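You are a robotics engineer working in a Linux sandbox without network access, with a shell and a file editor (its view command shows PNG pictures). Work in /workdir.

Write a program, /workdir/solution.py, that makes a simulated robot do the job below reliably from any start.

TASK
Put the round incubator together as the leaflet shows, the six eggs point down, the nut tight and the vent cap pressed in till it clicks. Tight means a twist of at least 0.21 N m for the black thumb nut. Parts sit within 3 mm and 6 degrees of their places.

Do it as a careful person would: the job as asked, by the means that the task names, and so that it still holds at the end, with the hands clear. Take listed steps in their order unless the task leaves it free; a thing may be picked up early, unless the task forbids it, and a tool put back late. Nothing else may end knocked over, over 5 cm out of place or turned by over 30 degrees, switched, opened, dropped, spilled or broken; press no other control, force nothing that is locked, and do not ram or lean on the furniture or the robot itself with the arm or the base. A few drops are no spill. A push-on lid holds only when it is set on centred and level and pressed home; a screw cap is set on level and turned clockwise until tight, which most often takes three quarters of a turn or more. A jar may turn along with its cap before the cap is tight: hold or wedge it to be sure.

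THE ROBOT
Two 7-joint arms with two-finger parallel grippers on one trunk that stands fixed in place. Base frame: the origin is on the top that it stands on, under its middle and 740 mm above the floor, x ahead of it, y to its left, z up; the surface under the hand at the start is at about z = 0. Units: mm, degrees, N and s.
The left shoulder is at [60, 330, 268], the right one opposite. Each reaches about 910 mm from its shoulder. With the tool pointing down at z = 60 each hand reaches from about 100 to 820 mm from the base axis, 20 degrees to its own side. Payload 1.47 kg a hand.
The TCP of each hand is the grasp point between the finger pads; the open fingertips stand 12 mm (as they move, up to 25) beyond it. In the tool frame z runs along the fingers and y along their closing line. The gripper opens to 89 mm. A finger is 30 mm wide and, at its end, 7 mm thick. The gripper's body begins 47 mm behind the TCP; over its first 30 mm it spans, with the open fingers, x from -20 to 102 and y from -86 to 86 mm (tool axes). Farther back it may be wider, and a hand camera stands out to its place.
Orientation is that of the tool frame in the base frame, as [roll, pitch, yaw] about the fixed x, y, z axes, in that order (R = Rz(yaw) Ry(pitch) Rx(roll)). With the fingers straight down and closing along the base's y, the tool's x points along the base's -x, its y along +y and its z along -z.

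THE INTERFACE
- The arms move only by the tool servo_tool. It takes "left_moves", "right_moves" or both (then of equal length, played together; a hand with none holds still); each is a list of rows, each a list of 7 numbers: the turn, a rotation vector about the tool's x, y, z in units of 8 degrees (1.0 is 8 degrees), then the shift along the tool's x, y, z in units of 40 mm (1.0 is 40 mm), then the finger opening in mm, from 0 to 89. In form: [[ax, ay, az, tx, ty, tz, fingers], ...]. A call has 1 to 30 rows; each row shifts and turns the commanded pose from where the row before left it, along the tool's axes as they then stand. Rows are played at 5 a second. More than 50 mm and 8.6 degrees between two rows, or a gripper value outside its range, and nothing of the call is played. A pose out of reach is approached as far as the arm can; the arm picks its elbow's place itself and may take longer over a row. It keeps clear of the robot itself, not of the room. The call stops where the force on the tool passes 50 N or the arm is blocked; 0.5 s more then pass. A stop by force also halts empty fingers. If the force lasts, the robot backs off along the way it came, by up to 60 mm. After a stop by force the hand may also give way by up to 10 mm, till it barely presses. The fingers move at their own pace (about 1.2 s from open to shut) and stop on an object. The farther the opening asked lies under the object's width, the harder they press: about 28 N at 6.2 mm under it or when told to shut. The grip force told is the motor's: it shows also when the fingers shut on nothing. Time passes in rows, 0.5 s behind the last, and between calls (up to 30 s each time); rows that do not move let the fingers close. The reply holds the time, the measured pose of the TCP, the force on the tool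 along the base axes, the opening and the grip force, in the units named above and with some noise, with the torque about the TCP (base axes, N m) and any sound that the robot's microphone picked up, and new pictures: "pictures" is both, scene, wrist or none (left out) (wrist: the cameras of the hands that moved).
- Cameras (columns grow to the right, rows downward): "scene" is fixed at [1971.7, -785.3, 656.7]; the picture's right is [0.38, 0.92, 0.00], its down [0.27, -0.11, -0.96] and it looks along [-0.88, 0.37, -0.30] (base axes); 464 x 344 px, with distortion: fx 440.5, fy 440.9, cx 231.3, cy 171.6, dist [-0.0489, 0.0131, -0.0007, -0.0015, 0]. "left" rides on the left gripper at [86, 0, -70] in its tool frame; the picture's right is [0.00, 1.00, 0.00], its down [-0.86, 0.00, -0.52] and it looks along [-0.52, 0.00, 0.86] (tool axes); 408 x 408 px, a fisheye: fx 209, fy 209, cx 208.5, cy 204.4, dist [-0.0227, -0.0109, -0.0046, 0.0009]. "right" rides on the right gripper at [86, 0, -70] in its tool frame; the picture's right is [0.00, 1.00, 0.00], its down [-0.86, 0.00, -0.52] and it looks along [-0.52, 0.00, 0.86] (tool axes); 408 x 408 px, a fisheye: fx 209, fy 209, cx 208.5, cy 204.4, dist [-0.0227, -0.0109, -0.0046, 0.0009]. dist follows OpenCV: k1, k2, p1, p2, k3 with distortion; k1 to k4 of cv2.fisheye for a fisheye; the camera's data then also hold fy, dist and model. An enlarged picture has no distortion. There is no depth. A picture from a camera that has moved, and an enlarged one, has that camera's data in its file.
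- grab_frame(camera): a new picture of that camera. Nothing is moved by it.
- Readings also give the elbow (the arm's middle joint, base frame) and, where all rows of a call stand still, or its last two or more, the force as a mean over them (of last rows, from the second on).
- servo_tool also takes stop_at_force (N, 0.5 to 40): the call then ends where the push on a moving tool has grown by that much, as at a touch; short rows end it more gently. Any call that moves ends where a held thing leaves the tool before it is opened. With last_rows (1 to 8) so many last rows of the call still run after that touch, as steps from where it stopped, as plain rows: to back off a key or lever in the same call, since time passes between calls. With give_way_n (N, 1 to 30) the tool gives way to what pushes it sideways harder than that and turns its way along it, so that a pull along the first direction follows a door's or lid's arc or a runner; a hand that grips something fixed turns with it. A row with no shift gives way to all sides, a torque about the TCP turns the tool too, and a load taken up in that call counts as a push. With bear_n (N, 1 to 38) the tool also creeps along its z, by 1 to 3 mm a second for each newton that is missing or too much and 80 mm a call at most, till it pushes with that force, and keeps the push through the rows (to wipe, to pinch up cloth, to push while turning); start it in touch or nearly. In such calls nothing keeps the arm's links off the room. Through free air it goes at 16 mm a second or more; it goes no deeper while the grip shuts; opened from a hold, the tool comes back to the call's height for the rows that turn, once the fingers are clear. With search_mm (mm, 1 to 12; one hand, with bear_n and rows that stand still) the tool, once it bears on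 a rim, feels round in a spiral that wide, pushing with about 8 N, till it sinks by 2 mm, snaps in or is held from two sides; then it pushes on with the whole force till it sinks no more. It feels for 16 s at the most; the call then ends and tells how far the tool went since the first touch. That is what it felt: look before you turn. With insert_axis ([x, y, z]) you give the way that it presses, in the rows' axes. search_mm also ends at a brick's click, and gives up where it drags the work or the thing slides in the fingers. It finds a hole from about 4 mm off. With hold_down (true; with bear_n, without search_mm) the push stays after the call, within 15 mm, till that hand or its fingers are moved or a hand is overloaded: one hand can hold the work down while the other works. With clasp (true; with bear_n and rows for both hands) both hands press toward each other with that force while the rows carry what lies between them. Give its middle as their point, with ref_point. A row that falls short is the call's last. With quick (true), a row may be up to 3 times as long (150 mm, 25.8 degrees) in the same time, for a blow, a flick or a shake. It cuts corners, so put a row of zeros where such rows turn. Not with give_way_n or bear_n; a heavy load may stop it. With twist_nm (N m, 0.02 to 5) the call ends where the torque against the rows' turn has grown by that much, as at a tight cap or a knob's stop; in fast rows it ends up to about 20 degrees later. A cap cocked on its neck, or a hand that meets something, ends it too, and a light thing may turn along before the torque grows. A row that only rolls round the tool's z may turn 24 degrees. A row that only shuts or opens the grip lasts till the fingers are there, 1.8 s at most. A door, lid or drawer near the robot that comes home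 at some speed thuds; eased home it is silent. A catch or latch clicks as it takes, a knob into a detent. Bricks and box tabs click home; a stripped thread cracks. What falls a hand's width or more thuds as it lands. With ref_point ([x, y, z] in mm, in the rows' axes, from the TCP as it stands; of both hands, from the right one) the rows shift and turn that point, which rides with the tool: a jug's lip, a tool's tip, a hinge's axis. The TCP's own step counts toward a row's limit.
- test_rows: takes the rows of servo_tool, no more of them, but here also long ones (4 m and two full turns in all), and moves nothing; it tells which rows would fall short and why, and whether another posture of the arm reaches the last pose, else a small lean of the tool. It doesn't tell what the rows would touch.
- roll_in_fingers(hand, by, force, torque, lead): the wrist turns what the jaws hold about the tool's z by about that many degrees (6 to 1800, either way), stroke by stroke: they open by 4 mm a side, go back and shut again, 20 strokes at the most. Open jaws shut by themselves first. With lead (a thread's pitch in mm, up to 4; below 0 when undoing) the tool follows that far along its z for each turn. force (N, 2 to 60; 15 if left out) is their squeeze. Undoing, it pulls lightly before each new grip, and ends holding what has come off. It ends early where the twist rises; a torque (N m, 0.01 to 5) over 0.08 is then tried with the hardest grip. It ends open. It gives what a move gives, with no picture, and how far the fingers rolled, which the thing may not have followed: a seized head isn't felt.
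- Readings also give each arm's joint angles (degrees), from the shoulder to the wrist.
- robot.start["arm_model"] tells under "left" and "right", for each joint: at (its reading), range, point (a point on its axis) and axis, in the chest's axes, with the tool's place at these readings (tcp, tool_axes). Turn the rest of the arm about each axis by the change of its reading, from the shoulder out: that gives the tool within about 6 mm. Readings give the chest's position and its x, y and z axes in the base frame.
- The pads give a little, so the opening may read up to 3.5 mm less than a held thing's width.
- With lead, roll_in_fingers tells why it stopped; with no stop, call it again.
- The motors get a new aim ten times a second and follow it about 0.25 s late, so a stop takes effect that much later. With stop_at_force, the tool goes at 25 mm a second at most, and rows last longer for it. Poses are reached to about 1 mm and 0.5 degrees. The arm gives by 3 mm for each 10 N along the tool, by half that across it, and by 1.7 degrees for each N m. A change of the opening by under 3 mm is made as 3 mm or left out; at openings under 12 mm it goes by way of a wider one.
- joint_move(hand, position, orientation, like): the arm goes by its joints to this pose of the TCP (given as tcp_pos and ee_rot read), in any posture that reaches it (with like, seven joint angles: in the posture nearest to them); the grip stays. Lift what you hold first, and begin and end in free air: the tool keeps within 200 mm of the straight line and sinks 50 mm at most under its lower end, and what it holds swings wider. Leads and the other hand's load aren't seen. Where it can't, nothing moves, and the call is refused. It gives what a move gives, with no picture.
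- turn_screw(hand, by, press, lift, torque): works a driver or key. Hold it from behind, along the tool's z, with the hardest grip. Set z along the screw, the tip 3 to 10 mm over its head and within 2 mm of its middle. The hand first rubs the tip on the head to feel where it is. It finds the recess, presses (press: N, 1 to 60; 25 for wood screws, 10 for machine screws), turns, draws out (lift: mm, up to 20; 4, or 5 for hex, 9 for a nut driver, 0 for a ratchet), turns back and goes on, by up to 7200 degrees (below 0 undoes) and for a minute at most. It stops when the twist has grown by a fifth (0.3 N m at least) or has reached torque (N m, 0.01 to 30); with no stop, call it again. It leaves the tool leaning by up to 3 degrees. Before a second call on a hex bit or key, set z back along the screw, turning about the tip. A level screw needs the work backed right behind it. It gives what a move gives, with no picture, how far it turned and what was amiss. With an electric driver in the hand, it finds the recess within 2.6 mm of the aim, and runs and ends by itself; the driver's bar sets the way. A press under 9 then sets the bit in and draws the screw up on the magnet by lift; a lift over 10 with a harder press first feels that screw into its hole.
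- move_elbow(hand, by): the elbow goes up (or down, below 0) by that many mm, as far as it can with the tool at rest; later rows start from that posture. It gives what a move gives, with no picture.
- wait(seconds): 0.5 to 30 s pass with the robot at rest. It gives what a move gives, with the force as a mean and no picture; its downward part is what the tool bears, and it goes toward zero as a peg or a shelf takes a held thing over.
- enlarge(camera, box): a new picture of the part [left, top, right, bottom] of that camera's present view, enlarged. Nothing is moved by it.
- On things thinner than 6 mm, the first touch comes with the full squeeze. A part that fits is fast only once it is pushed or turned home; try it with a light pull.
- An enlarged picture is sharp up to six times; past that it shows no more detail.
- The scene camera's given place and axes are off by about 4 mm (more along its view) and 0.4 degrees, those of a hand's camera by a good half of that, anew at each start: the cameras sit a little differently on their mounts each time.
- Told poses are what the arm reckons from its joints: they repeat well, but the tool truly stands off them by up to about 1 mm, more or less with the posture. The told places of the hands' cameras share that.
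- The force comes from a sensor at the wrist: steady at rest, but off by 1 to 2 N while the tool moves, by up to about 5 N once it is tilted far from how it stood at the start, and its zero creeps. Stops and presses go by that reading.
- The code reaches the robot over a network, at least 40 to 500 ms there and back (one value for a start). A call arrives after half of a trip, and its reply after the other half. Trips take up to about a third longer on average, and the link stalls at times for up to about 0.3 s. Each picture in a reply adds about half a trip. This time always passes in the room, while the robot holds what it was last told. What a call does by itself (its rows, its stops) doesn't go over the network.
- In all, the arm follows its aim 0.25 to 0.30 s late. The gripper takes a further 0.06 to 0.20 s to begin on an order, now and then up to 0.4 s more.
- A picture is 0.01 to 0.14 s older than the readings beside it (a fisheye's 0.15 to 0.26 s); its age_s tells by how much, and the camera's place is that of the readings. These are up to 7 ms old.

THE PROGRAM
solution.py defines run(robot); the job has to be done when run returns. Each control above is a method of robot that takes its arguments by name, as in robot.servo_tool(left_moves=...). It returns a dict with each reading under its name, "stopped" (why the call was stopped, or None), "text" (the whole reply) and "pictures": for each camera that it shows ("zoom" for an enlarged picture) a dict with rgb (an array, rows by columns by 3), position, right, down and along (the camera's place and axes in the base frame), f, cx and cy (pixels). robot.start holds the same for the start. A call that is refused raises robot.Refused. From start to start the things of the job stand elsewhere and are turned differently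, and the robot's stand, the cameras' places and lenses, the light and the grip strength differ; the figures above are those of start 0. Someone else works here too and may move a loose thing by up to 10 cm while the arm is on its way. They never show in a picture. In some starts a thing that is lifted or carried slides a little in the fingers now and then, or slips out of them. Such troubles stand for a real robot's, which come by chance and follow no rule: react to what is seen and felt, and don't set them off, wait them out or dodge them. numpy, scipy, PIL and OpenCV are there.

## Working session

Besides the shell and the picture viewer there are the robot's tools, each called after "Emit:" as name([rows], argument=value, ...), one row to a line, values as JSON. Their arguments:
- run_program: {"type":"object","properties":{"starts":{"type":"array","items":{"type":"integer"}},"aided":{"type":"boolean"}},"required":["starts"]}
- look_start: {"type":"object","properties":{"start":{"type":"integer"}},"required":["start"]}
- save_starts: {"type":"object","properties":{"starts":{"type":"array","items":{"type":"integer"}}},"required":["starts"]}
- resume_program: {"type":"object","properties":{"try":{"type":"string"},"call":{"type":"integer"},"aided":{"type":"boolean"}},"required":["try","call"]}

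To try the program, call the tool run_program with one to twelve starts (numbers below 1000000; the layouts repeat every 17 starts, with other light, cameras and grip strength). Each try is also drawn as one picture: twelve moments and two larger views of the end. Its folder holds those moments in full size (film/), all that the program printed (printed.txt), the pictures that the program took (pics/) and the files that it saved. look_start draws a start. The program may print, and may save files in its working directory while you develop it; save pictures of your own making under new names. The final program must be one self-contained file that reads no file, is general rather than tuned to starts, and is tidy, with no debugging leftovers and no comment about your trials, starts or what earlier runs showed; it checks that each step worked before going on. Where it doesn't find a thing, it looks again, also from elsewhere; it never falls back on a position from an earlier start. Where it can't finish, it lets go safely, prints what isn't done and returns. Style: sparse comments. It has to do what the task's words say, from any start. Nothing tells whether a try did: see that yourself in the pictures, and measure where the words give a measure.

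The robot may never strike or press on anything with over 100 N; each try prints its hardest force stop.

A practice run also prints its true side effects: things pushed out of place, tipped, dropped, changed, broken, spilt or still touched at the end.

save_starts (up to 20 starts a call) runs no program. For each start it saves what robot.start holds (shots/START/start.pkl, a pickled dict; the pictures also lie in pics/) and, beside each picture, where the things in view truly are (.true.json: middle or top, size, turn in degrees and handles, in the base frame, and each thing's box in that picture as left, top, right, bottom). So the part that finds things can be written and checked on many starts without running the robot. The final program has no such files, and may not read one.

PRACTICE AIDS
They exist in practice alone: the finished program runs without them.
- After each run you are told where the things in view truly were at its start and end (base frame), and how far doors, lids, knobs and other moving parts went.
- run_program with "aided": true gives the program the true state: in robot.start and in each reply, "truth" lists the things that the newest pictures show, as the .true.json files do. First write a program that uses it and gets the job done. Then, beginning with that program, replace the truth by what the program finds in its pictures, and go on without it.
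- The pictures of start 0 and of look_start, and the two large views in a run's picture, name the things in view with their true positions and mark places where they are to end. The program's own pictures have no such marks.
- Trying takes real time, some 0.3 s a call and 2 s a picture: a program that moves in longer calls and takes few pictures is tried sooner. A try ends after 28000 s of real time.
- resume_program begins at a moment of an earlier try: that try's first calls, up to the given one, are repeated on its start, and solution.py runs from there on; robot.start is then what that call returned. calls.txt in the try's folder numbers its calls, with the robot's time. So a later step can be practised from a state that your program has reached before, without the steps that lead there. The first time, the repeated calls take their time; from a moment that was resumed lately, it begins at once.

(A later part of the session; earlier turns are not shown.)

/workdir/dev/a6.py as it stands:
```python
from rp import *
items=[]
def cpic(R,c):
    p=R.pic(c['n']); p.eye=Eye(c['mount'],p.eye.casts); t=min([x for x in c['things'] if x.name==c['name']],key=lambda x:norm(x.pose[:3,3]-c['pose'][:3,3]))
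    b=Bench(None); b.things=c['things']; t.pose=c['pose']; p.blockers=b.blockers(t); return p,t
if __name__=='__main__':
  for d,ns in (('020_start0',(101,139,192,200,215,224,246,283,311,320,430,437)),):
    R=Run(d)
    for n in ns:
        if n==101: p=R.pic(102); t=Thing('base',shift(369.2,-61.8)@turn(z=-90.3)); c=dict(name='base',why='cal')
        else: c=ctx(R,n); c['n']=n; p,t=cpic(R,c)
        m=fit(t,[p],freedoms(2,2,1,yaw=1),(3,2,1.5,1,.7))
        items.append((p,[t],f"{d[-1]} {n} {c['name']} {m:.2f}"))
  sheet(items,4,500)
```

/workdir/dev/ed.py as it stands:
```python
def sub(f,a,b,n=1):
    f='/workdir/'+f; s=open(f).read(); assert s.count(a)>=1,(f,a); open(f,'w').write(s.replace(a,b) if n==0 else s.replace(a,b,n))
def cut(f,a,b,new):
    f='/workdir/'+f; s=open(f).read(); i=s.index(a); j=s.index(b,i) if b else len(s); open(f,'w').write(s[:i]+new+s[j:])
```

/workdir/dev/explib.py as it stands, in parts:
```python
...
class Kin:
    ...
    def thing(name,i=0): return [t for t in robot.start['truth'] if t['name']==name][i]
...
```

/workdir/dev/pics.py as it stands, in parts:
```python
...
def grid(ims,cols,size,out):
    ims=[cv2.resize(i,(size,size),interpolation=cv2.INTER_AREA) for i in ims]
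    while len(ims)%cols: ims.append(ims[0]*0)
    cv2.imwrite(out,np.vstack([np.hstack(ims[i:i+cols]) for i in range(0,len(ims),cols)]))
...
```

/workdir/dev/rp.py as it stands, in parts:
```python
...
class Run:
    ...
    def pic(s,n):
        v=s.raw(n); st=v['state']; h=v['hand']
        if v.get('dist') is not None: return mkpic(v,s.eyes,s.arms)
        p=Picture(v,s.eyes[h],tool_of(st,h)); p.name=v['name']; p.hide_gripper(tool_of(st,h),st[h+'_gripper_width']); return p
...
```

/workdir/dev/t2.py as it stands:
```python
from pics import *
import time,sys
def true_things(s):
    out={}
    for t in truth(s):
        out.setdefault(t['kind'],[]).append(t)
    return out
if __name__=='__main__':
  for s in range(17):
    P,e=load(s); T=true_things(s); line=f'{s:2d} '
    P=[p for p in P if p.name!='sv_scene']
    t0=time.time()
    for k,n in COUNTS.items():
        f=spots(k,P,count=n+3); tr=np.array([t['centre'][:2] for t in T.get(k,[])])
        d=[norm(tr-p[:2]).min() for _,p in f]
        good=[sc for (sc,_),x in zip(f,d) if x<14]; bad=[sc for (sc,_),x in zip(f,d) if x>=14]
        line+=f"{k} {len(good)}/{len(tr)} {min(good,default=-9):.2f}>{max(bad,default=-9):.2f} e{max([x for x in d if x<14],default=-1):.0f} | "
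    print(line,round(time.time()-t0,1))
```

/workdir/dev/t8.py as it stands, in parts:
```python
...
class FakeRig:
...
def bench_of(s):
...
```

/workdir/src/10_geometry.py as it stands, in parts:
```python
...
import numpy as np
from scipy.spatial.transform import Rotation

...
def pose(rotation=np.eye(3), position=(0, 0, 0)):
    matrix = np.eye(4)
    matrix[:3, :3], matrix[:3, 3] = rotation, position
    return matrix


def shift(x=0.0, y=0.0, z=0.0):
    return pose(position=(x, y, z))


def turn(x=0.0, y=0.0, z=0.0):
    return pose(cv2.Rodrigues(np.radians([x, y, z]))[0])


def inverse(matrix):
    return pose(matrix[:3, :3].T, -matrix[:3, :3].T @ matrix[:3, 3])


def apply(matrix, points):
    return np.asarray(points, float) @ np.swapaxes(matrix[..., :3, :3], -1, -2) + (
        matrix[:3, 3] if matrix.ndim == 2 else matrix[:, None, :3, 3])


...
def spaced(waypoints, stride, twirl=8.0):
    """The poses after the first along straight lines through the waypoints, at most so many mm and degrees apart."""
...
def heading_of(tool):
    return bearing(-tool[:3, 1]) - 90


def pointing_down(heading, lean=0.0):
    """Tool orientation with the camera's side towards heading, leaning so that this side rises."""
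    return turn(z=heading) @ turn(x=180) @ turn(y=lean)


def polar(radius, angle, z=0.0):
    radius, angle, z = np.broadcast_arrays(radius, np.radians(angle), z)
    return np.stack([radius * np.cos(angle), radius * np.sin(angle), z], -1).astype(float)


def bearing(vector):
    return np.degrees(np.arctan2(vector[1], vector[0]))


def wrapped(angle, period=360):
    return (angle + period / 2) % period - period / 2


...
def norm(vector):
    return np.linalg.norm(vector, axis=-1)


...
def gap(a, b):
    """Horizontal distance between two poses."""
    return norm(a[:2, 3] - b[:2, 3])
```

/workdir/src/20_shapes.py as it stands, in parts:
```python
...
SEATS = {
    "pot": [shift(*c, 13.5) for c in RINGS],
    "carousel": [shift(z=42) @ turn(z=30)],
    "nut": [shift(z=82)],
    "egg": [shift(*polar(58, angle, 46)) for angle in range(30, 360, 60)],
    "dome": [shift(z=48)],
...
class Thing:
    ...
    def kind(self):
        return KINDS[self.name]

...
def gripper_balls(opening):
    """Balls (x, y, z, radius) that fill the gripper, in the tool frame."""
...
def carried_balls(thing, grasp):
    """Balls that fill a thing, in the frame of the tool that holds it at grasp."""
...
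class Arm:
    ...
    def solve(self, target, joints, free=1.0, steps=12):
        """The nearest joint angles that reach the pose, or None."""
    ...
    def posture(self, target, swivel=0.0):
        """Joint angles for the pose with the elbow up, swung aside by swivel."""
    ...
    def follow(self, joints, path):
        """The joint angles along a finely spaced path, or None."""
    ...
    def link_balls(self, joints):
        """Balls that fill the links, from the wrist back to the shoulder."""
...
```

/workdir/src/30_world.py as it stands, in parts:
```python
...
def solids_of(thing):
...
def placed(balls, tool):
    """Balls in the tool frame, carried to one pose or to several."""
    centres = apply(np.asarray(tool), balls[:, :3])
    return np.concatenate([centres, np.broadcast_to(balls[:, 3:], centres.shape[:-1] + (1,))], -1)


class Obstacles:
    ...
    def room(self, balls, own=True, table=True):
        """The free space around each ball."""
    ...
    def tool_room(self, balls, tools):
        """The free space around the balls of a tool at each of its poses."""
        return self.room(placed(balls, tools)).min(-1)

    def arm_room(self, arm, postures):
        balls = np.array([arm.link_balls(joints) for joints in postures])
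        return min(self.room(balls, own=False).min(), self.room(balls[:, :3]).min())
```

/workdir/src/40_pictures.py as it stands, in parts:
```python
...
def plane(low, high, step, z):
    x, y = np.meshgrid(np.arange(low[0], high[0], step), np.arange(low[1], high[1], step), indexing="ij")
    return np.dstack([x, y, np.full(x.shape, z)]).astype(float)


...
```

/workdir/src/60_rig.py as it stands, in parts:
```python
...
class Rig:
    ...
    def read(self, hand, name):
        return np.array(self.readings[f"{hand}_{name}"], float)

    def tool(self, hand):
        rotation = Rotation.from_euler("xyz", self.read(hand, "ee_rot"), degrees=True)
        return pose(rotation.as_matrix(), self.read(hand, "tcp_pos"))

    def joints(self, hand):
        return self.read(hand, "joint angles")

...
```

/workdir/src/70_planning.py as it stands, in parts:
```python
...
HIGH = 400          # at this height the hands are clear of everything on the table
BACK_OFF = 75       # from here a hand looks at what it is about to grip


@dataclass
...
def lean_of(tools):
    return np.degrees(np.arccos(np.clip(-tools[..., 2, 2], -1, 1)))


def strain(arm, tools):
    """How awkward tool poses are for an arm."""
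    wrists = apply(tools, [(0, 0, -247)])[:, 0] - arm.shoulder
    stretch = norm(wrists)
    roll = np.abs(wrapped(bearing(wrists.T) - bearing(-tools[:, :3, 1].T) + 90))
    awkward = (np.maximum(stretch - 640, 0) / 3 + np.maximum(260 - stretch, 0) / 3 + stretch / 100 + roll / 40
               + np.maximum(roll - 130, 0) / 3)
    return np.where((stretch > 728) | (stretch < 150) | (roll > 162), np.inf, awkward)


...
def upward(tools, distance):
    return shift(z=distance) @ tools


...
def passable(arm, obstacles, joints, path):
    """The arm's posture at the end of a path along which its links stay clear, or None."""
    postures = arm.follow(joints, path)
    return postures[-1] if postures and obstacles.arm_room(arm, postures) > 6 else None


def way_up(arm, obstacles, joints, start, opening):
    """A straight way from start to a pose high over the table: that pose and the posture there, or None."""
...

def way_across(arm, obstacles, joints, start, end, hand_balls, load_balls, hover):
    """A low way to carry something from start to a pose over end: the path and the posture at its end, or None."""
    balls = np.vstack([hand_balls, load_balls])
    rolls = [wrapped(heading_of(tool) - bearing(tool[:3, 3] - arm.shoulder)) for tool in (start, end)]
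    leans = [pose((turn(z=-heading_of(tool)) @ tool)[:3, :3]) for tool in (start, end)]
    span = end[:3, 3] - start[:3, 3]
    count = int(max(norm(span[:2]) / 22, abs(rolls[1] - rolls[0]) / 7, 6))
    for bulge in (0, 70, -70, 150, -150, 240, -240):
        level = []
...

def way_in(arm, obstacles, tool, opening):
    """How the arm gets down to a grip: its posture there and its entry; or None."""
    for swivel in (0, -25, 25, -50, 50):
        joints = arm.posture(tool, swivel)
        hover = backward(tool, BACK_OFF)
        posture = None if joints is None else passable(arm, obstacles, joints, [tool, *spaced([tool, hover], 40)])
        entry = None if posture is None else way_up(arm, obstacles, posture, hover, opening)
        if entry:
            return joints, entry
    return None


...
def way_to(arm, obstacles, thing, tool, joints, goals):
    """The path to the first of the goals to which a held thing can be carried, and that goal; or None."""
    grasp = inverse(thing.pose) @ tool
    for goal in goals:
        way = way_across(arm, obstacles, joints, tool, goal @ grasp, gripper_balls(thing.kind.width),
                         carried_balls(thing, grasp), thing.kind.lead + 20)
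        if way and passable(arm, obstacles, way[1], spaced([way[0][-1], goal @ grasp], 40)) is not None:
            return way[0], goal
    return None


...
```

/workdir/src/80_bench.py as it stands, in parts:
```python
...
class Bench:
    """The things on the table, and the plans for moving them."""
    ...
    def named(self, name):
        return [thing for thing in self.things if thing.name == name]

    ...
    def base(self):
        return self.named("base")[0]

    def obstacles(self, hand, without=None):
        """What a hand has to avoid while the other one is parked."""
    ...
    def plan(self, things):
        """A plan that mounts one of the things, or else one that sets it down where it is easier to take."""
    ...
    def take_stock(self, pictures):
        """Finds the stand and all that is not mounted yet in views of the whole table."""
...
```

```bash
cd /workdir && cat runs/023_start9/log.txt | cut -c1-600 | head; cat > dev/f2.py <<'EOF'
from a6 import *
from t8 import FakeRig
R=Run('023_start9'); P=[R.pic(n) for n in R.nums[:12]]
b=Bench(FakeRig(R.start)); b.take_stock(P); base=b.base
hand='left'; arm=b.rig.arms[hand]; ahead=bearing(base.pose[:3,3]-arm.shoulder); ob=b.obstacles(hand)
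for side in (-105,-70,0,70,105):
    for lean,height in product((0,12,24,36),(140,180)):
        hover=(shift(*base.middle) @ turn(*polar(lean, ahead - 90)) @ pointing_down(ahead + side)@ shift(-20, 0, -height))
        j=arm.posture(hover)
        print(side,lean,height,round(float(ob.tool_room(gripper_balls(89),hover))),round(strain(arm,hover[None])[0]),j is not None, j is not None and bool(way_up(arm,ob,j,hover,89)))
EOF
cd dev; python f2.py
```

```text
  49.1 #41 stock [('base', [428.0, -174.0], 0), ('carousel', [201.0, 73.0], 0), ('dome', [674.0, 89.0], 0), ('holder', [656.0, -101.0], 0), ('pot', [383.0, -5.0], 0), ('pot', [26.0, 108.0], 0), ('pot', [239.0, -289.0], 0), ('cap', [167.0, -161.0], 0), ('nut', [60.0, -88.0], 0), ('egg', [387.0, 135.0], 0), ('egg', [510.0, 26.0], 0), ('egg', [525.0, 93.0], 0), ('egg', [585.0, -239.0], 0), ('egg', [708.0, -267.0], 0), ('egg', [831.0, -115.0], 0)] [375.3 309.3  -1.1] tilt 0.5 yaw 0.8
  70.2 #54 calibrate right 0.77 [-0.38 -2.12  1.98 -0.01  0.04  0.08] [ 427.5 -173.1    1.2] tilt 0.0 yaw -176.7
  70.2 #54 !! calibrate the left hand cannot look at the base
 112.4 #93 stock [('base', [428.0, -173.0], 0), ('carousel', [200.0, 73.0], 0), ('dome', [674.0, 90.0], 0), ('holder', [656.0, -100.0], 0), ('pot', [383.0, -4.0], 0), ('pot', [26.0, 110.0], 0), ('pot', [239.0, -288.0], 0), ('cap', [166.0, -159.0], 0), ('nut', [59.0, -87.0], 0), ('egg', [509.0, 27.0], 0), ('egg', [830.0, -113.0], 0), ('egg', [584.0, -238.0], 0), ('egg', [525.0, 93.0], 0), ('egg', [386.0, 135.0], 0), ('egg', [708.0, -265.0], 0)] [375.2 309.5  -0.6] tilt 0.4 yaw 0.8
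 132.6 #106 calibrate right 0.74 [-0.39 -1.69  2.05  0.07  0.07  0.12] [ 427.6 -173.     1.1] tilt 0.0 yaw -176.8
 132.6 #106 !! calibrate the left hand cannot look at the base
 172.5 #145 stock [('base', [428.0, -173.0], 0), ('carousel', [200.0, 73.0], 0), ('dome', [674.0, 90.0], 0), ('holder', [656.0, -100.0], 0), ('pot', [384.0, -4.0], 0), ('pot', [239.0, -288.0], 0), ('pot', [27.0, 108.0], 0), ('cap', [166.0, -160.0], 0), ('nut', [59.0, -87.0], 0), ('egg', [584.0, -238.0], 0), ('egg', [829.0, -113.0], 0), ('egg', [386.0, 135.0], 0), ('egg', [509.0, 27.0], 0), ('egg', [525.0, 94.0], 0), ('egg', [707.0, -265.0], 0)] [375.3 309.5  -0.3] tilt 0.5 yaw 0.8
 192.6 #158 calibrate right 0.72 [-0.49 -2.03  2.09  0.05  0.08  0.04] [ 427.5 -173.     1. ] tilt 0.0 yaw -176.7
 192.6 #158 !! calibrate the left hand cannot look at the base
 200.5 #160 END real 224
-105 0 140 95 11 True False
-105 0 180 133 15 True False
-105 12 140 90 8 True False
-105 12 180 128 8 True False
-105 24 140 71 8 True False
-105 24 180 108 8 True False
-105 36 140 51 7 True False
-105 36 180 89 7 True False
-70 0 140 95 8 True False
-70 0 180 133 10 True False
-70 12 140 86 7 True False
-70 12 180 125 7 True False
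-70 24 140 66 6 True False
-70 24 180 105 6 True False
-70 36 140 48 6 True False
-70 36 180 87 6 True False
0 0 140 95 6 True False
0 0 180 133 6 True False
0 12 140 92 5 True False
0 12 180 130 5 True False
0 24 140 76 5 True False
0 24 180 113 5 True False
0 36 140 58 4 True False
0 36 180 95 4 True False
70 0 140 95 8 True False
70 0 180 133 10 True False
70 12 140 86 7 True False
70 12 180 125 7 True False
70 24 140 66 6 True False
70 24 180 105 6 True False
70 36 140 48 6 True True
70 36 180 87 6 True False
105 0 140 95 11 True False
105 0 180 133 15 True False
105 12 140 90 8 True False
105 12 180 128 8 True False
105 24 140 71 8 True False
105 24 180 108 8 True False
105 36 140 51 7 True False
105 36 180 89 7 True False
```

```bash
cd /workdir && cp -r src src_bak1 && cd dev && python - <<'EOF'
from ed import *
sub('src/10_geometry.py','from scipy.spatial.transform import Rotation','from scipy.sparse import coo_matrix\nfrom scipy.sparse.csgraph import dijkstra\nfrom scipy.spatial import KDTree\nfrom scipy.spatial.transform import Rotation, Slerp')
sub('src/70_planning.py','''    return shift(z=distance) @ tools
''','''    return tools + np.multiply.outer(distance, shift(z=1) - np.eye(4))
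''')
cut('src/70_planning.py','def way_across(','def way_in(','''def poses_between(arm, start, end):
    """The tool at table height at start, at end and at places around them, turned more like the nearer one."""
    ends = np.array([start[:3, 3], end[:3, 3]]) * (1, 1, 0)
    places = plane(ends.min(0) - 225, ends.max(0) + 225, CELL, 0).reshape(-1, 3)
    places = places[norm(places[:, None] - ends).sum(1) < norm(ends[1] - ends[0]) + 400]
    distances = norm(places[:, None] - ends) + 0.01
    places, shares = np.vstack([ends, places]), np.r_[0, 1, distances[:, 0] / distances.sum(1)]
    rolls = [wrapped(heading_of(tool) - bearing(tool[:3, 3] - arm.shoulder)) for tool in (start, end)]
    leans = Slerp((0, 1), Rotation.from_matrix([(turn(z=-heading_of(tool)) @ tool)[:3, :3] for tool in (start, end)]))
    headings = bearing((places - arm.shoulder).T) + np.interp(shares, (0, 1), rolls)
    tools = np.tile(np.eye(4), (len(places), 1, 1))
    tools[:, :3, :3] = (Rotation.from_rotvec(np.outer(headings, (0, 0, 1)), degrees=True) * leans(shares)).as_matrix()
    tools[:, :3, 3] = places
    return tools


def clear_heights(obstacles, balls, tools):
    """How far each tool pose has to be lifted to be clear of the table, and how much more for the things on it."""
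    spheres = placed(balls, tools)
    least = 13.1 - (spheres[..., 2] - spheres[..., 3]).min(1)
    more = 256.0 * (obstacles.tool_room(balls, upward(tools, least)) < 13)
    blocked = np.flatnonzero(more)
    for step in (128, 64, 32, 16, 8, 4):
        more[blocked] -= step * (obstacles.tool_room(balls, upward(tools, least + more - step)[blocked]) > 13)
    return least - 5, more


def way_across(arm, obstacles, joints, start, end, hand_balls, load_balls, hover):
    """A way to carry something to a pose over end, from which it cannot fall far: the path and the last posture."""
    balls, tools = np.vstack([hand_balls, load_balls]), poses_between(arm, start, end)
    least, more = clear_heights(obstacles, balls, tools)
    heights = least + more
    heights[1] = max(heights[1], end[2, 3] + hover)
    tolls = np.where(more < 256, 1 + more / 14 + strain(arm, upward(tools, heights)) / 30, np.inf)
    a, b = KDTree(tools[:, :3, 3]).query_pairs(1.5 * CELL, output_type="ndarray").T
    costs = (norm(tools[a, :3, 3] - tools[b, :3, 3]) + 0.1) * (tolls[a] + tolls[b]) + np.abs(heights[a] - heights[b])
    _, onward = dijkstra(coo_matrix((costs, (a, b)), (len(tools),) * 2), False, 1, return_predecessors=True)
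    route = [0]
    while route[-1] not in (1, -9999):
        route.append(onward[route[-1]])
    if route[-1] != 1:
        return None
    path = list(upward(tools[route], maximum_filter1d(heights[route], 3)))
    if (obstacles.tool_room(balls, spaced(path, 15)).min() < 4
            or obstacles.tool_room(hand_balls, spaced([start, path[0]], 15) + spaced([end, path[-1]], 15)).min() < 1):
        return None
    posture = passable(arm, obstacles, joints, spaced([start, *path[:-1:2], path[-1], end], 45, 15))
    return None if posture is None else path


''')
sub('src/70_planning.py','''        way = way_across(arm, obstacles, joints, tool, goal @ grasp, gripper_balls(thing.kind.width),
                         carried_balls(thing, grasp), thing.kind.lead + 20)
        if way and passable(arm, obstacles, way[1], spaced([way[0][-1], goal @ grasp], 40)) is not None:
            return way[0], goal
''','''        path = way_across(arm, obstacles, joints, tool, goal @ grasp, gripper_balls(thing.kind.width),
                          carried_balls(thing, grasp), thing.kind.lead + 20)
        if path:
            return path, goal
''')
sub('src/70_planning.py','''BACK_OFF = 75       # from here a hand looks at what it is about to grip
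''','''BACK_OFF = 75       # from here a hand looks at what it is about to grip
CELL = 15           # the spacing of the places through which ways are sought
''')
sub('src/70_planning.py','from which it cannot fall far: the path and the last posture."""','from which it cannot fall far; or None."""')
sub('src/10_geometry.py','from scipy.sparse import','from scipy.ndimage import maximum_filter1d\nfrom scipy.sparse import')
EOF
python t8.py 0 5 2>&1 | tail
```

```text
0: potL0 potR0 potL-12 carR0(4s) nutR0 eggR0 eggR0 eggR0 eggR24 eggR0 eggR0 domL0(2s) capR-36>[ 200. -200.](20s) capR-12  38
5: potL0 potL0 potL12 carL60>[620. 300.](7s) carL0(3s) nutL24 eggR0 eggL0 eggL-24 eggL0 eggL-24(18s) eggL0 domR0(2s) capL0  39
```

```bash
cd /workdir/dev && cat > t11.py <<'EOF'
from t8 import *
import t8,lib,collections
G=way_across.__globals__
old=G['way_across']; stats=collections.Counter()
def wa(arm,ob,j,start,end,*a):
    r=old(arm,ob,j,start,end,*a)
    ok=any((q:=arm.posture(end,s)) is not None and ob.arm_room(arm,[q])>6 for s in (0,-25,25,-50,50))
    stats[(r is not None,ok)]+=1; return r
G['way_across']=wa
ims=[]
for s in map(int,sys.argv[1:]):
    b=bench_of(s); im=np.full((1000,1000,3),255,np.uint8); px=lambda p:(int(500-p[1]),int(980-p[0]))
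    for t in b.things:
        for x,y,_,r,*_ in solids_of(t): cv2.circle(im,px((x,y)),int(r),(120,120,120),1)
    cv2.polylines(im,[np.array([px(p) for p in apply(b.stand.pose,[(-210,-96,0),(210,-96,0),(210,96,0),(-210,96,0)])])],True,(0,0,0),2)
    for k in SEATS:
        n=0
        while (loose:=sorted([t for t in b.named(k) if t.seat is None],key=lambda t:gap(t.pose,b.base.pose))) and n<12:
            n+=1; stats.clear()
            try: p=b.plan(loose)
            except Trouble as e:
                print('fail',k)
                for t in loose: b.things.remove(t)
                break
            t=p.thing
            if sum(stats.values())>1: print(s,k,dict(stats))
            P=[q@inverse(p.grasp) for q in p.path]
            if k in('egg','dome'):
                for u,v in zip(P,P[1:]):
                    z=v[2,3]; cv2.line(im,px(u[:3,3]),px(v[:3,3]),(0,160,0) if z<20 else (0,200,255) if z<48 else (0,0,255) if z<90 else (255,0,255),3 if k=='egg' else 1)
            t.pose=p.goal
            if p.final: t.seat=inverse(b.base.pose)@p.goal
    ims.append(im)
grid(ims,3,620,'/tmp/a.png')
EOF
python t11.py 0 5 7 9 2 3
```

```text
Still running in the background as job /tmp/bash_jobs.1000/280b774ca641 (pid 5320).
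```

View /tmp/a.png

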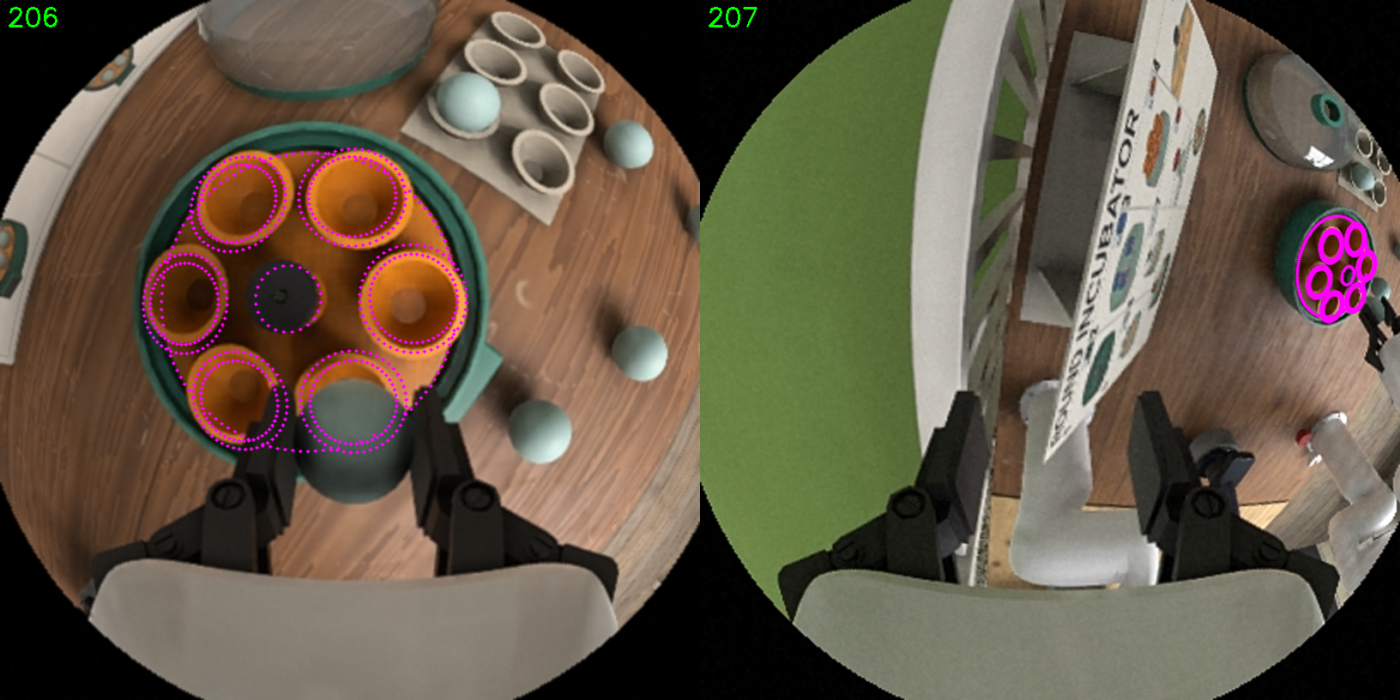

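```bash
cat /tmp/bash_jobs.1000/280b774ca641/stdout; kill -- -$(cat /tmp/bash_jobs.1000/280b774ca641/pid); cd /workdir/dev; timeout 200 python -u t11.py 0 5 7
```

```text
0 cap {(False, True): 12, (True, True): 1}
5 carousel {(False, True): 1, (True, True): 1}
5 egg {(False, True): 16, (True, True): 1}
5 egg {(False, True): 1, (True, True): 1}
7 cap {(False, True): 2, (True, True): 1}
```

View /tmp/a.png

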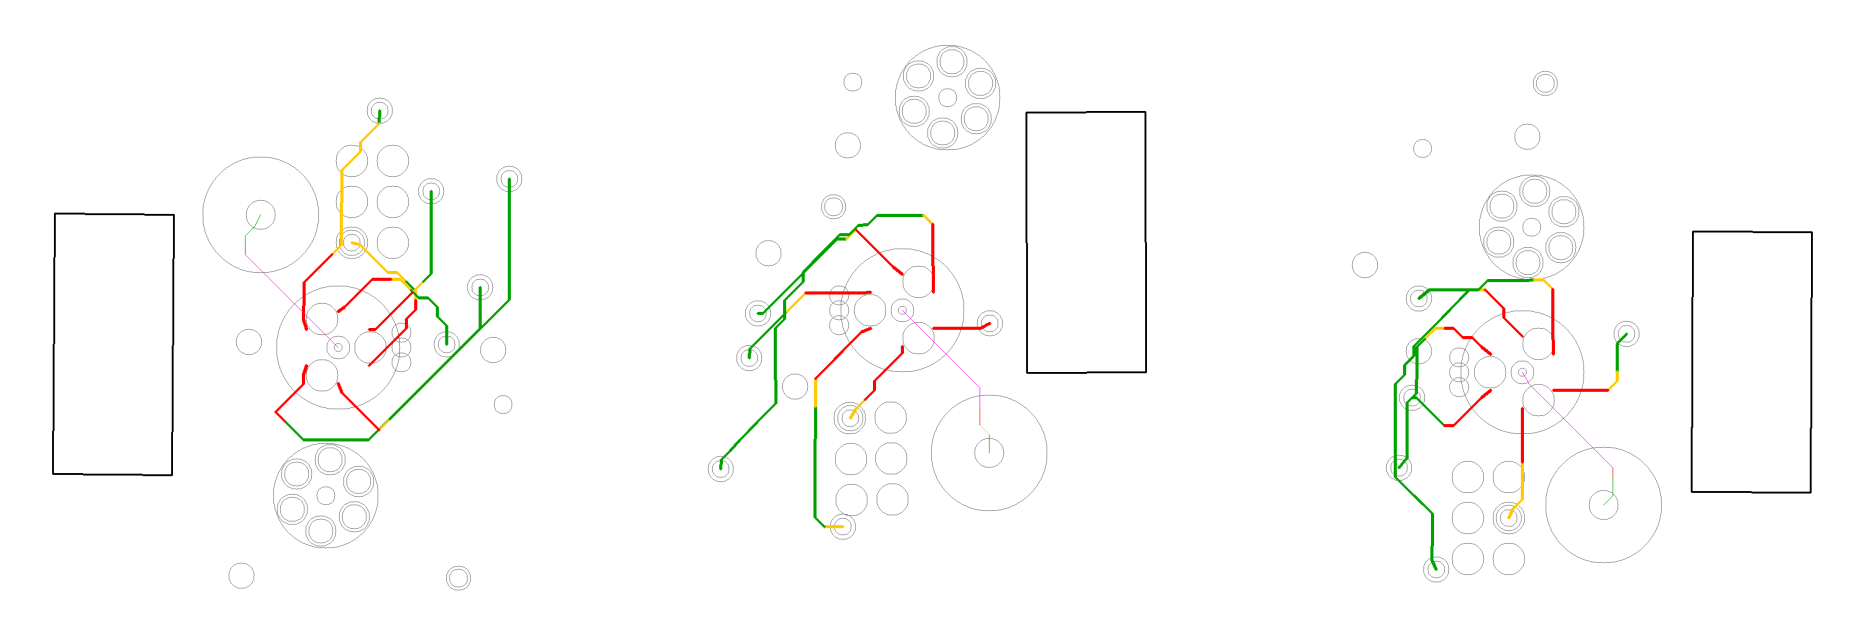

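```bash
cd /workdir/dev && cat > t12.py <<'EOF'
from t8 import *
import collections,inspect,re
G=way_across.__globals__
src=open('/workdir/src/70_planning.py').read(); i=src.index('def way_across'); j=src.index('def way_in'); f=src[i:j]
k=[0]
def rep(m): k[0]+=1; return f"return stats.update(['r{k[0]}'])"
f=f.replace("return None if posture is None else path","""if posture is None:
        P=spaced([start, *path[:-1:2], path[-1], end], 45, 15); q=arm.follow(joints,P)
        return stats.update(['links' if q else 'ik'])
    return path""")
f=re.sub(r'return None',rep,f); stats=G['stats']=collections.Counter(); exec(f,G)
for s in map(int,sys.argv[1:]):
    b=bench_of(s); line=f'{s}: '; t0=time.time()
    for k in SEATS:
        n=0
        while (loose:=sorted([t for t in b.named(k) if t.seat is None],key=lambda t:gap(t.pose,b.base.pose))) and n<12:
            n+=1; stats.clear(); t1=time.time()
            try: p=b.plan(loose)
            except Trouble as e:
                print('  fail',k,dict(stats),flush=True)
                for t in loose: b.things.remove(t)
                break
            t=p.thing
            if stats: print(s,k,t.pose[:2,3].round(),p.hand,p.final,dict(stats),round(time.time()-t1),flush=True)
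            t.pose=p.goal
            if p.final: t.seat=inverse(b.base.pose)@p.goal
EOF
timeout 280 python t12.py 0 5 2 3 > /tmp/o1 & timeout 280 python t12.py 9; wait; cat /tmp/o1
```

```text
0 cap [  48. -239.] right False {'r1': 8, 'links': 4} 21
5 carousel [823. -28.] left False {'ik': 1} 7
5 egg [131. 141.] left True {'ik': 16} 17
5 egg [224. 338.] left True {'ik': 1} 2
3 egg [50. 98.] right True {'ik': 12} 16
```

```bash
cd /workdir/dev && sed -i 's/^for s in map/class C(collections.Counter):\n    def update(s,x=(),**k):\n        super().update(x)\n        if x and VERB: print(x,flush=True)\nimport os; VERB=os.environ.get("V"); stats=G["stats"]=C()\nfor s in map/' t12.py && sed -i "s/            if stats: print/            if stats or VERB: print/" t12.py && V=1 timeout 100 python t12.py 9 | uniq -c
```

```text
      1 9 pot [383.  -4.] right True {} 1
      1 9 pot [ 238. -290.] right True {} 1
      7 ['ik']
      1 ['r1']
      8 ['links']
      8 ['ik']
      4 ['links']
      8 ['ik']
      4 ['links']
```

```bash
cd /workdir/dev && python - <<'EOF'
from ed import *
sub('src/70_planning.py','''    for goal in goals:
        path = way_across(arm, obstacles, joints, tool, goal @ grasp, gripper_balls(thing.kind.width),
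                          carried_balls(thing, grasp), thing.kind.lead + 20)
''','''    for goal in goals:
        there = arm.solve(goal @ grasp, joints, steps=40)
        if there is None or obstacles.arm_room(arm, [there]) < 6:
            continue
        path = way_across(arm, obstacles, joints, tool, goal @ grasp, gripper_balls(thing.kind.width),
                          carried_balls(thing, grasp), thing.kind.lead + 20)
''')
EOF
timeout 280 python t12.py 0 5 2 3 > /tmp/o1 & V=1 timeout 200 python t12.py 9 | uniq -c; wait; cat /tmp/o1
```

```text
      1 9 pot [383.  -4.] right True {} 1
      1 9 pot [ 238. -290.] right True {} 1
      1 ['links']
     67 ['ik']
      3 ['links']
      1 9 pot [ 22. 112.] left False {'links': 4, 'ik': 67} 167
     29 ['ik']
0 cap [  48. -239.] right False {'r1': 6} 11
5 egg [131. 141.] left True {'ik': 16} 19
5 egg [224. 338.] left True {'ik': 1} 3
3 egg [50. 98.] right True {'ik': 7} 11
```

```bash
cd /workdir/dev && cat > t13.py <<'EOF'
from t8 import *
G=way_across.__globals__
src=open('/workdir/src/70_planning.py').read(); i=src.index('def way_across'); j=src.index('def way_in'); f=src[i:j]
f=f.replace("return None if posture is None else path","""if posture is None:
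        P=spaced([start, *path[:-1:2], path[-1], end], 45, 15); q=joints
        for n,t in enumerate(P):
            r=arm.solve(t,q)
            if r is None:
                lim=arm.limits; arm.limits=lim*9-[[99,-99]]; r=arm.solve(t,q); arm.limits=lim
                print('ik',n,len(P),t[:3,3].round(),'lean',round(float(lean_of(t))),'stretch',norm(apply(t,(0,0,-247))-arm.shoulder).round(),joints.round(),q.round(),None if r is None else r.round(),flush=True); break
            q=r
        return None
    return path""")
exec(f,G)
s=int(sys.argv[1]); b=bench_of(s); print(b.rig.arms['left'].limits.T)
t=min(b.things,key=lambda t:norm(t.pose[:2,3]-np.array(eval(sys.argv[2]))))
b.plan([t])
EOF
timeout 40 python t13.py 9 22,112 | head -12;  timeout 40 python t13.py 5 131,141 | head -12
```

```text
[[-175. -116. -175.   -3. -175.  -95. -175.]
 [ 175.  118.  175.  181.  175.  178.  175.]]
[[-175. -116. -175.   -3. -175.  -95. -175.]
 [ 175.  118.  175.  181.  175.  178.  175.]]
ik 1 16 [131. 164.  73.] lean 12 stretch 236.0 [ 71. -23.   0. 171.  -3.  43.  -7.] [ 71. -29.  -0. 170.  -3.  51.  -8.] [ 70. -35.  -1. 174.  -3.  53.  -7.]
ik 1 16 [131. 163.  73.] lean 12 stretch 236.0 [ 71. -23.   0. 171.  -3.  43.  -7.] [ 71. -29.  -0. 170.  -3.  51.  -8.] [ 70. -35.  -1. 174.  -3.  53.  -8.]
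ik 1 15 [146. 169.  65.] lean 12 stretch 236.0 [ 71. -23.   0. 171.  -3.  43.  -7.] [ 71. -29.  -0. 170.  -3.  51.  -8.] [ 66. -33.  -3. 174.  -4.  50.  -5.]
ik 1 16 [131. 163.  73.] lean 12 stretch 236.0 [ 71. -23.   0. 171.  -3.  43.  -7.] [ 71. -29.  -0. 170.  -3.  51.  -8.] [ 70. -35.  -1. 174.  -4.  53.  -8.]
ik 1 17 [132. 164.  73.] lean 12 stretch 236.0 [ 67. -23.   0. 172.   5.  43.  12.] [ 66. -30.   0. 170.   4.  51.  12.] [ 64. -35.  -1. 174.   3.  53.  12.]
ik 1 14 [147. 169.  69.] lean 12 stretch 237.0 [ 67. -23.   0. 172.   5.  43.  12.] [ 66. -30.   0. 170.   4.  51.  12.] [ 61. -34.  -3. 174.   2.  51.  13.]
ik 1 15 [147. 169.  69.] lean 12 stretch 237.0 [ 67. -23.   0. 172.   5.  43.  12.] [ 66. -30.   0. 170.   4.  51.  12.] [ 61. -34.  -3. 174.   1.  51.  12.]
ik 1 16 [132. 164.  73.] lean 12 stretch 235.0 [ 67. -23.   0. 172.   5.  43.  12.] [ 66. -30.   0. 170.   4.  51.  12.] [ 64. -35.  -1. 174.   3.  53.  12.]
ik 1 16 [131. 164.  73.] lean 12 stretch 233.0 [ 73. -23.   0. 172.  -7.  43. -17.] [ 74. -30.  -0. 171.  -6.  51. -18.] [ 72. -36.  -1. 175.  -6.  53. -16.]
ik 1 16 [131. 163.  73.] lean 12 stretch 233.0 [ 73. -23.   0. 172.  -7.  43. -17.] [ 74. -30.  -0. 171.  -6.  51. -18.] [ 72. -36.  -1. 175.  -6.  53. -17.]Traceback (most recent call last):
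  File "/workdir/dev/t13.py", line 17, in <module>
    b.plan([t])
    ~~~~~~^^^^^
  File "/workdir/src/80_bench.py", line 84, in plan
    plan = goals and plan_move(self, thing, *goals, lean, aim == "mount")
                     ~~~~~~~~~^^^^^^^^^^^^^^^^^^^^^^^^^^^^^^^^^^^^^^^^^^^
  File "/workdir/src/70_planning.py", line 200, in plan_move
    way = approach and way_to(arm, obstacles, thing, tool, approach[0], handy)
                       ~~~~~~^^^^^^^^^^^^^^^^^^^^^^^^^^^^^^^^^^^^^^^^^^^^^^^^^
  File "/workdir/src/70_planning.py", line 171, in way_to
    path = way_across(arm, obstacles, joints, tool, goal @ grasp, gripper_balls(thing.kind.width),
                      carried_balls(thing, grasp), thing.kind.lead + 20)
  File "<string>", line 27, in way_across
BrokenPipeError: [Errno 32] Broken pipe
Exception ignored on flushing sys.stdout:
BrokenPipeError: [Errno 32] Broken pipe
```

```bash
cd /workdir/dev && python - <<'EOF'
from ed import *
sub('src/70_planning.py','(stretch < 150)','(stretch < 240)')
sub('src/70_planning.py','np.maximum(260 - stretch, 0) / 3','np.maximum(275 - stretch, 0) / 3')
EOF
(timeout 560 python t12.py 0 5 2 3 4 7 8 10 > /tmp/o1 &  timeout 560 python t12.py 9 11 12 13 14 15 16 > /tmp/o2; wait; cat /tmp/o1 /tmp/o2)
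```

```text
0 cap [  48. -239.] right False {'r1': 6} 11
5 egg [224. 338.] left True {'ik': 1} 3
4 egg [55. 91.] left True {'ik': 5} 7
9 pot [ 22. 112.] right True {'links': 1} 5
9 dome [673.  90.] right True {'links': 4} 15
16 pot [120. 198.] left True {'links': 1} 5
16 egg [ 403. -604.] right True {'links': 3} 3
16 egg [ 618. -511.] right True {'links': 73} 74
```

```bash
cd /workdir/dev && cat > t14.py <<'EOF'
from t8 import *
G=way_across.__globals__
src=open('/workdir/src/70_planning.py').read(); i=src.index('def way_across'); j=src.index('def way_in'); f=src[i:j]
f=f.replace("return None if posture is None else path","""if posture is None:
        P=spaced([start, *path[:-1:2], path[-1], end], 45, 15); q=arm.follow(joints,P)
        if q:
            B=np.array([arm.link_balls(x) for x in q]); r=obstacles.room(B,own=False); n,k=np.unravel_index(r.argmin(),r.shape)
            r2=obstacles.room(B[:,:3]); 
            print('links',n,len(P),k,r.min().round(),r2.min().round(),np.unravel_index(r2.argmin(),r2.shape),B[n,k].round(),'tool frame',apply(inverse(P[n]),B[n,:3,:3]).round().tolist(),P[n][:3,3].round(),flush=True)
        return None
    return path""")
exec(f,G)
s=int(sys.argv[1]); b=bench_of(s); print(b.stand.pose[:3,3],bearing(b.stand.pose[:,0]),b.base.pose[:3,3])
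t=min(b.things,key=lambda t:norm(t.pose[:2,3]-np.array(eval(sys.argv[2]))))
b.things=[x for x in b.things if x is t or x.name not in eval(sys.argv[3])]
p=b.plan([t]); print(p.hand,p.final)
EOF
timeout 60 python t14.py 16 618,-511 "('pot','egg','carousel','nut')" 2>&1| head -8;  timeout 60 python t14.py 9 673,90 "('pot','egg','carousel','nut')" 2>&1 | head -6
```

```text
[586.46  42.78  -5.76] -44.22550385205993 [ 335.66 -187.34    0.  ]
right True
[375.14 309.71  -0.91] 0.7967869830946039 [ 427.99 -171.58    0.  ]
links 16 18 13 4.0 140.0 (np.int64(0), np.int64(2)) [100. 393. 268.  62.] tool frame [[-0.0, 0.0, -185.0], [-0.0, 0.0, -235.0], [-76.0, -9.0, -247.0]] [ 428. -172.  176.]
links 16 18 13 4.0 140.0 (np.int64(0), np.int64(2)) [100. 393. 268.  62.] tool frame [[-0.0, 0.0, -185.0], [-0.0, 0.0, -235.0], [-71.0, -28.0, -247.0]] [ 428. -172.  176.]
links 16 18 13 5.0 140.0 (np.int64(0), np.int64(2)) [ 99. 394. 268.  62.] tool frame [[-0.0, 0.0, -185.0], [-0.0, 0.0, -235.0], [-75.0, -10.0, -247.0]] [ 428. -172.  176.]
links 17 18 13 3.0 140.0 (np.int64(0), np.int64(2)) [101. 393. 268.  62.] tool frame [[-0.0, 0.0, -185.0], [-0.0, 0.0, -235.0], [-76.0, -7.0, -247.0]] [ 427. -170.  151.]
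right True
```

```bash
cd /workdir/dev && python - <<'EOF'
from ed import *
cut('src/70_planning.py','def way_across(','def way_in(','''def cheapest_route(places, tolls):
    """The indices of neighbouring places that lead from the first to the second, or None."""
    a, b = KDTree(places[:, :2]).query_pairs(1.5 * CELL, output_type="ndarray").T
    steps = places[a] - places[b]
    costs = (norm(steps[:, :2]) + 0.1) * (tolls[a] + tolls[b]) + np.abs(steps[:, 2])
    _, onward = dijkstra(coo_matrix((costs, (a, b)), (len(places),) * 2), False, 1, return_predecessors=True)
    route = [0]
    while route[-1] >= 0 and route[-1] != 1:
        route.append(onward[route[-1]])
    return route if route[-1] == 1 else None


def way_across(arm, obstacles, joints, start, end, hand_balls, load_balls, hover):
    """A path that carries something to a pose over end, around things rather than over them; or None."""
    balls, tools = np.vstack([hand_balls, load_balls]), poses_between(arm, start, end)
    least, more = clear_heights(obstacles, balls, tools)
    heights = least + more
    heights[1] = max(heights[1], end[2, 3] + hover)
    awkward = np.where(more < 256, 1 + strain(arm, upward(tools, heights)) / 30, np.inf)
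    for caution in (0.07, 0.003):
        route = cheapest_route(upward(tools, heights)[:, :3, 3], awkward + caution * more)
        if not route:
            break
        path = list(upward(tools[route], maximum_filter1d(heights[route], 3)))
        if (obstacles.tool_room(balls, spaced(path, 15)).min() > 4
                and obstacles.tool_room(hand_balls, spaced([start, path[0]], 15) + spaced([end, path[-1]], 15)).min() > 1
                and passable(arm, obstacles, joints, spaced([start, *path[:-1:2], path[-1], end], 45, 15)) is not None):
            return path
    return None


''')
EOF
timeout 300 python t8.py 16 9
```

```text
16: potL-12 potR0 potL-24(2s) carL0(6s) nutR-12 eggR0 eggR0 eggR-12 eggR0 eggR0 eggR0 domR0(2s) capR-24  20
9: potR0 potR-24 potR0(5s) carL0(8s) nutR0 eggR0 eggR0 eggR0 eggR0 eggR24 eggR0 domL0(8s) capR-12  30
```

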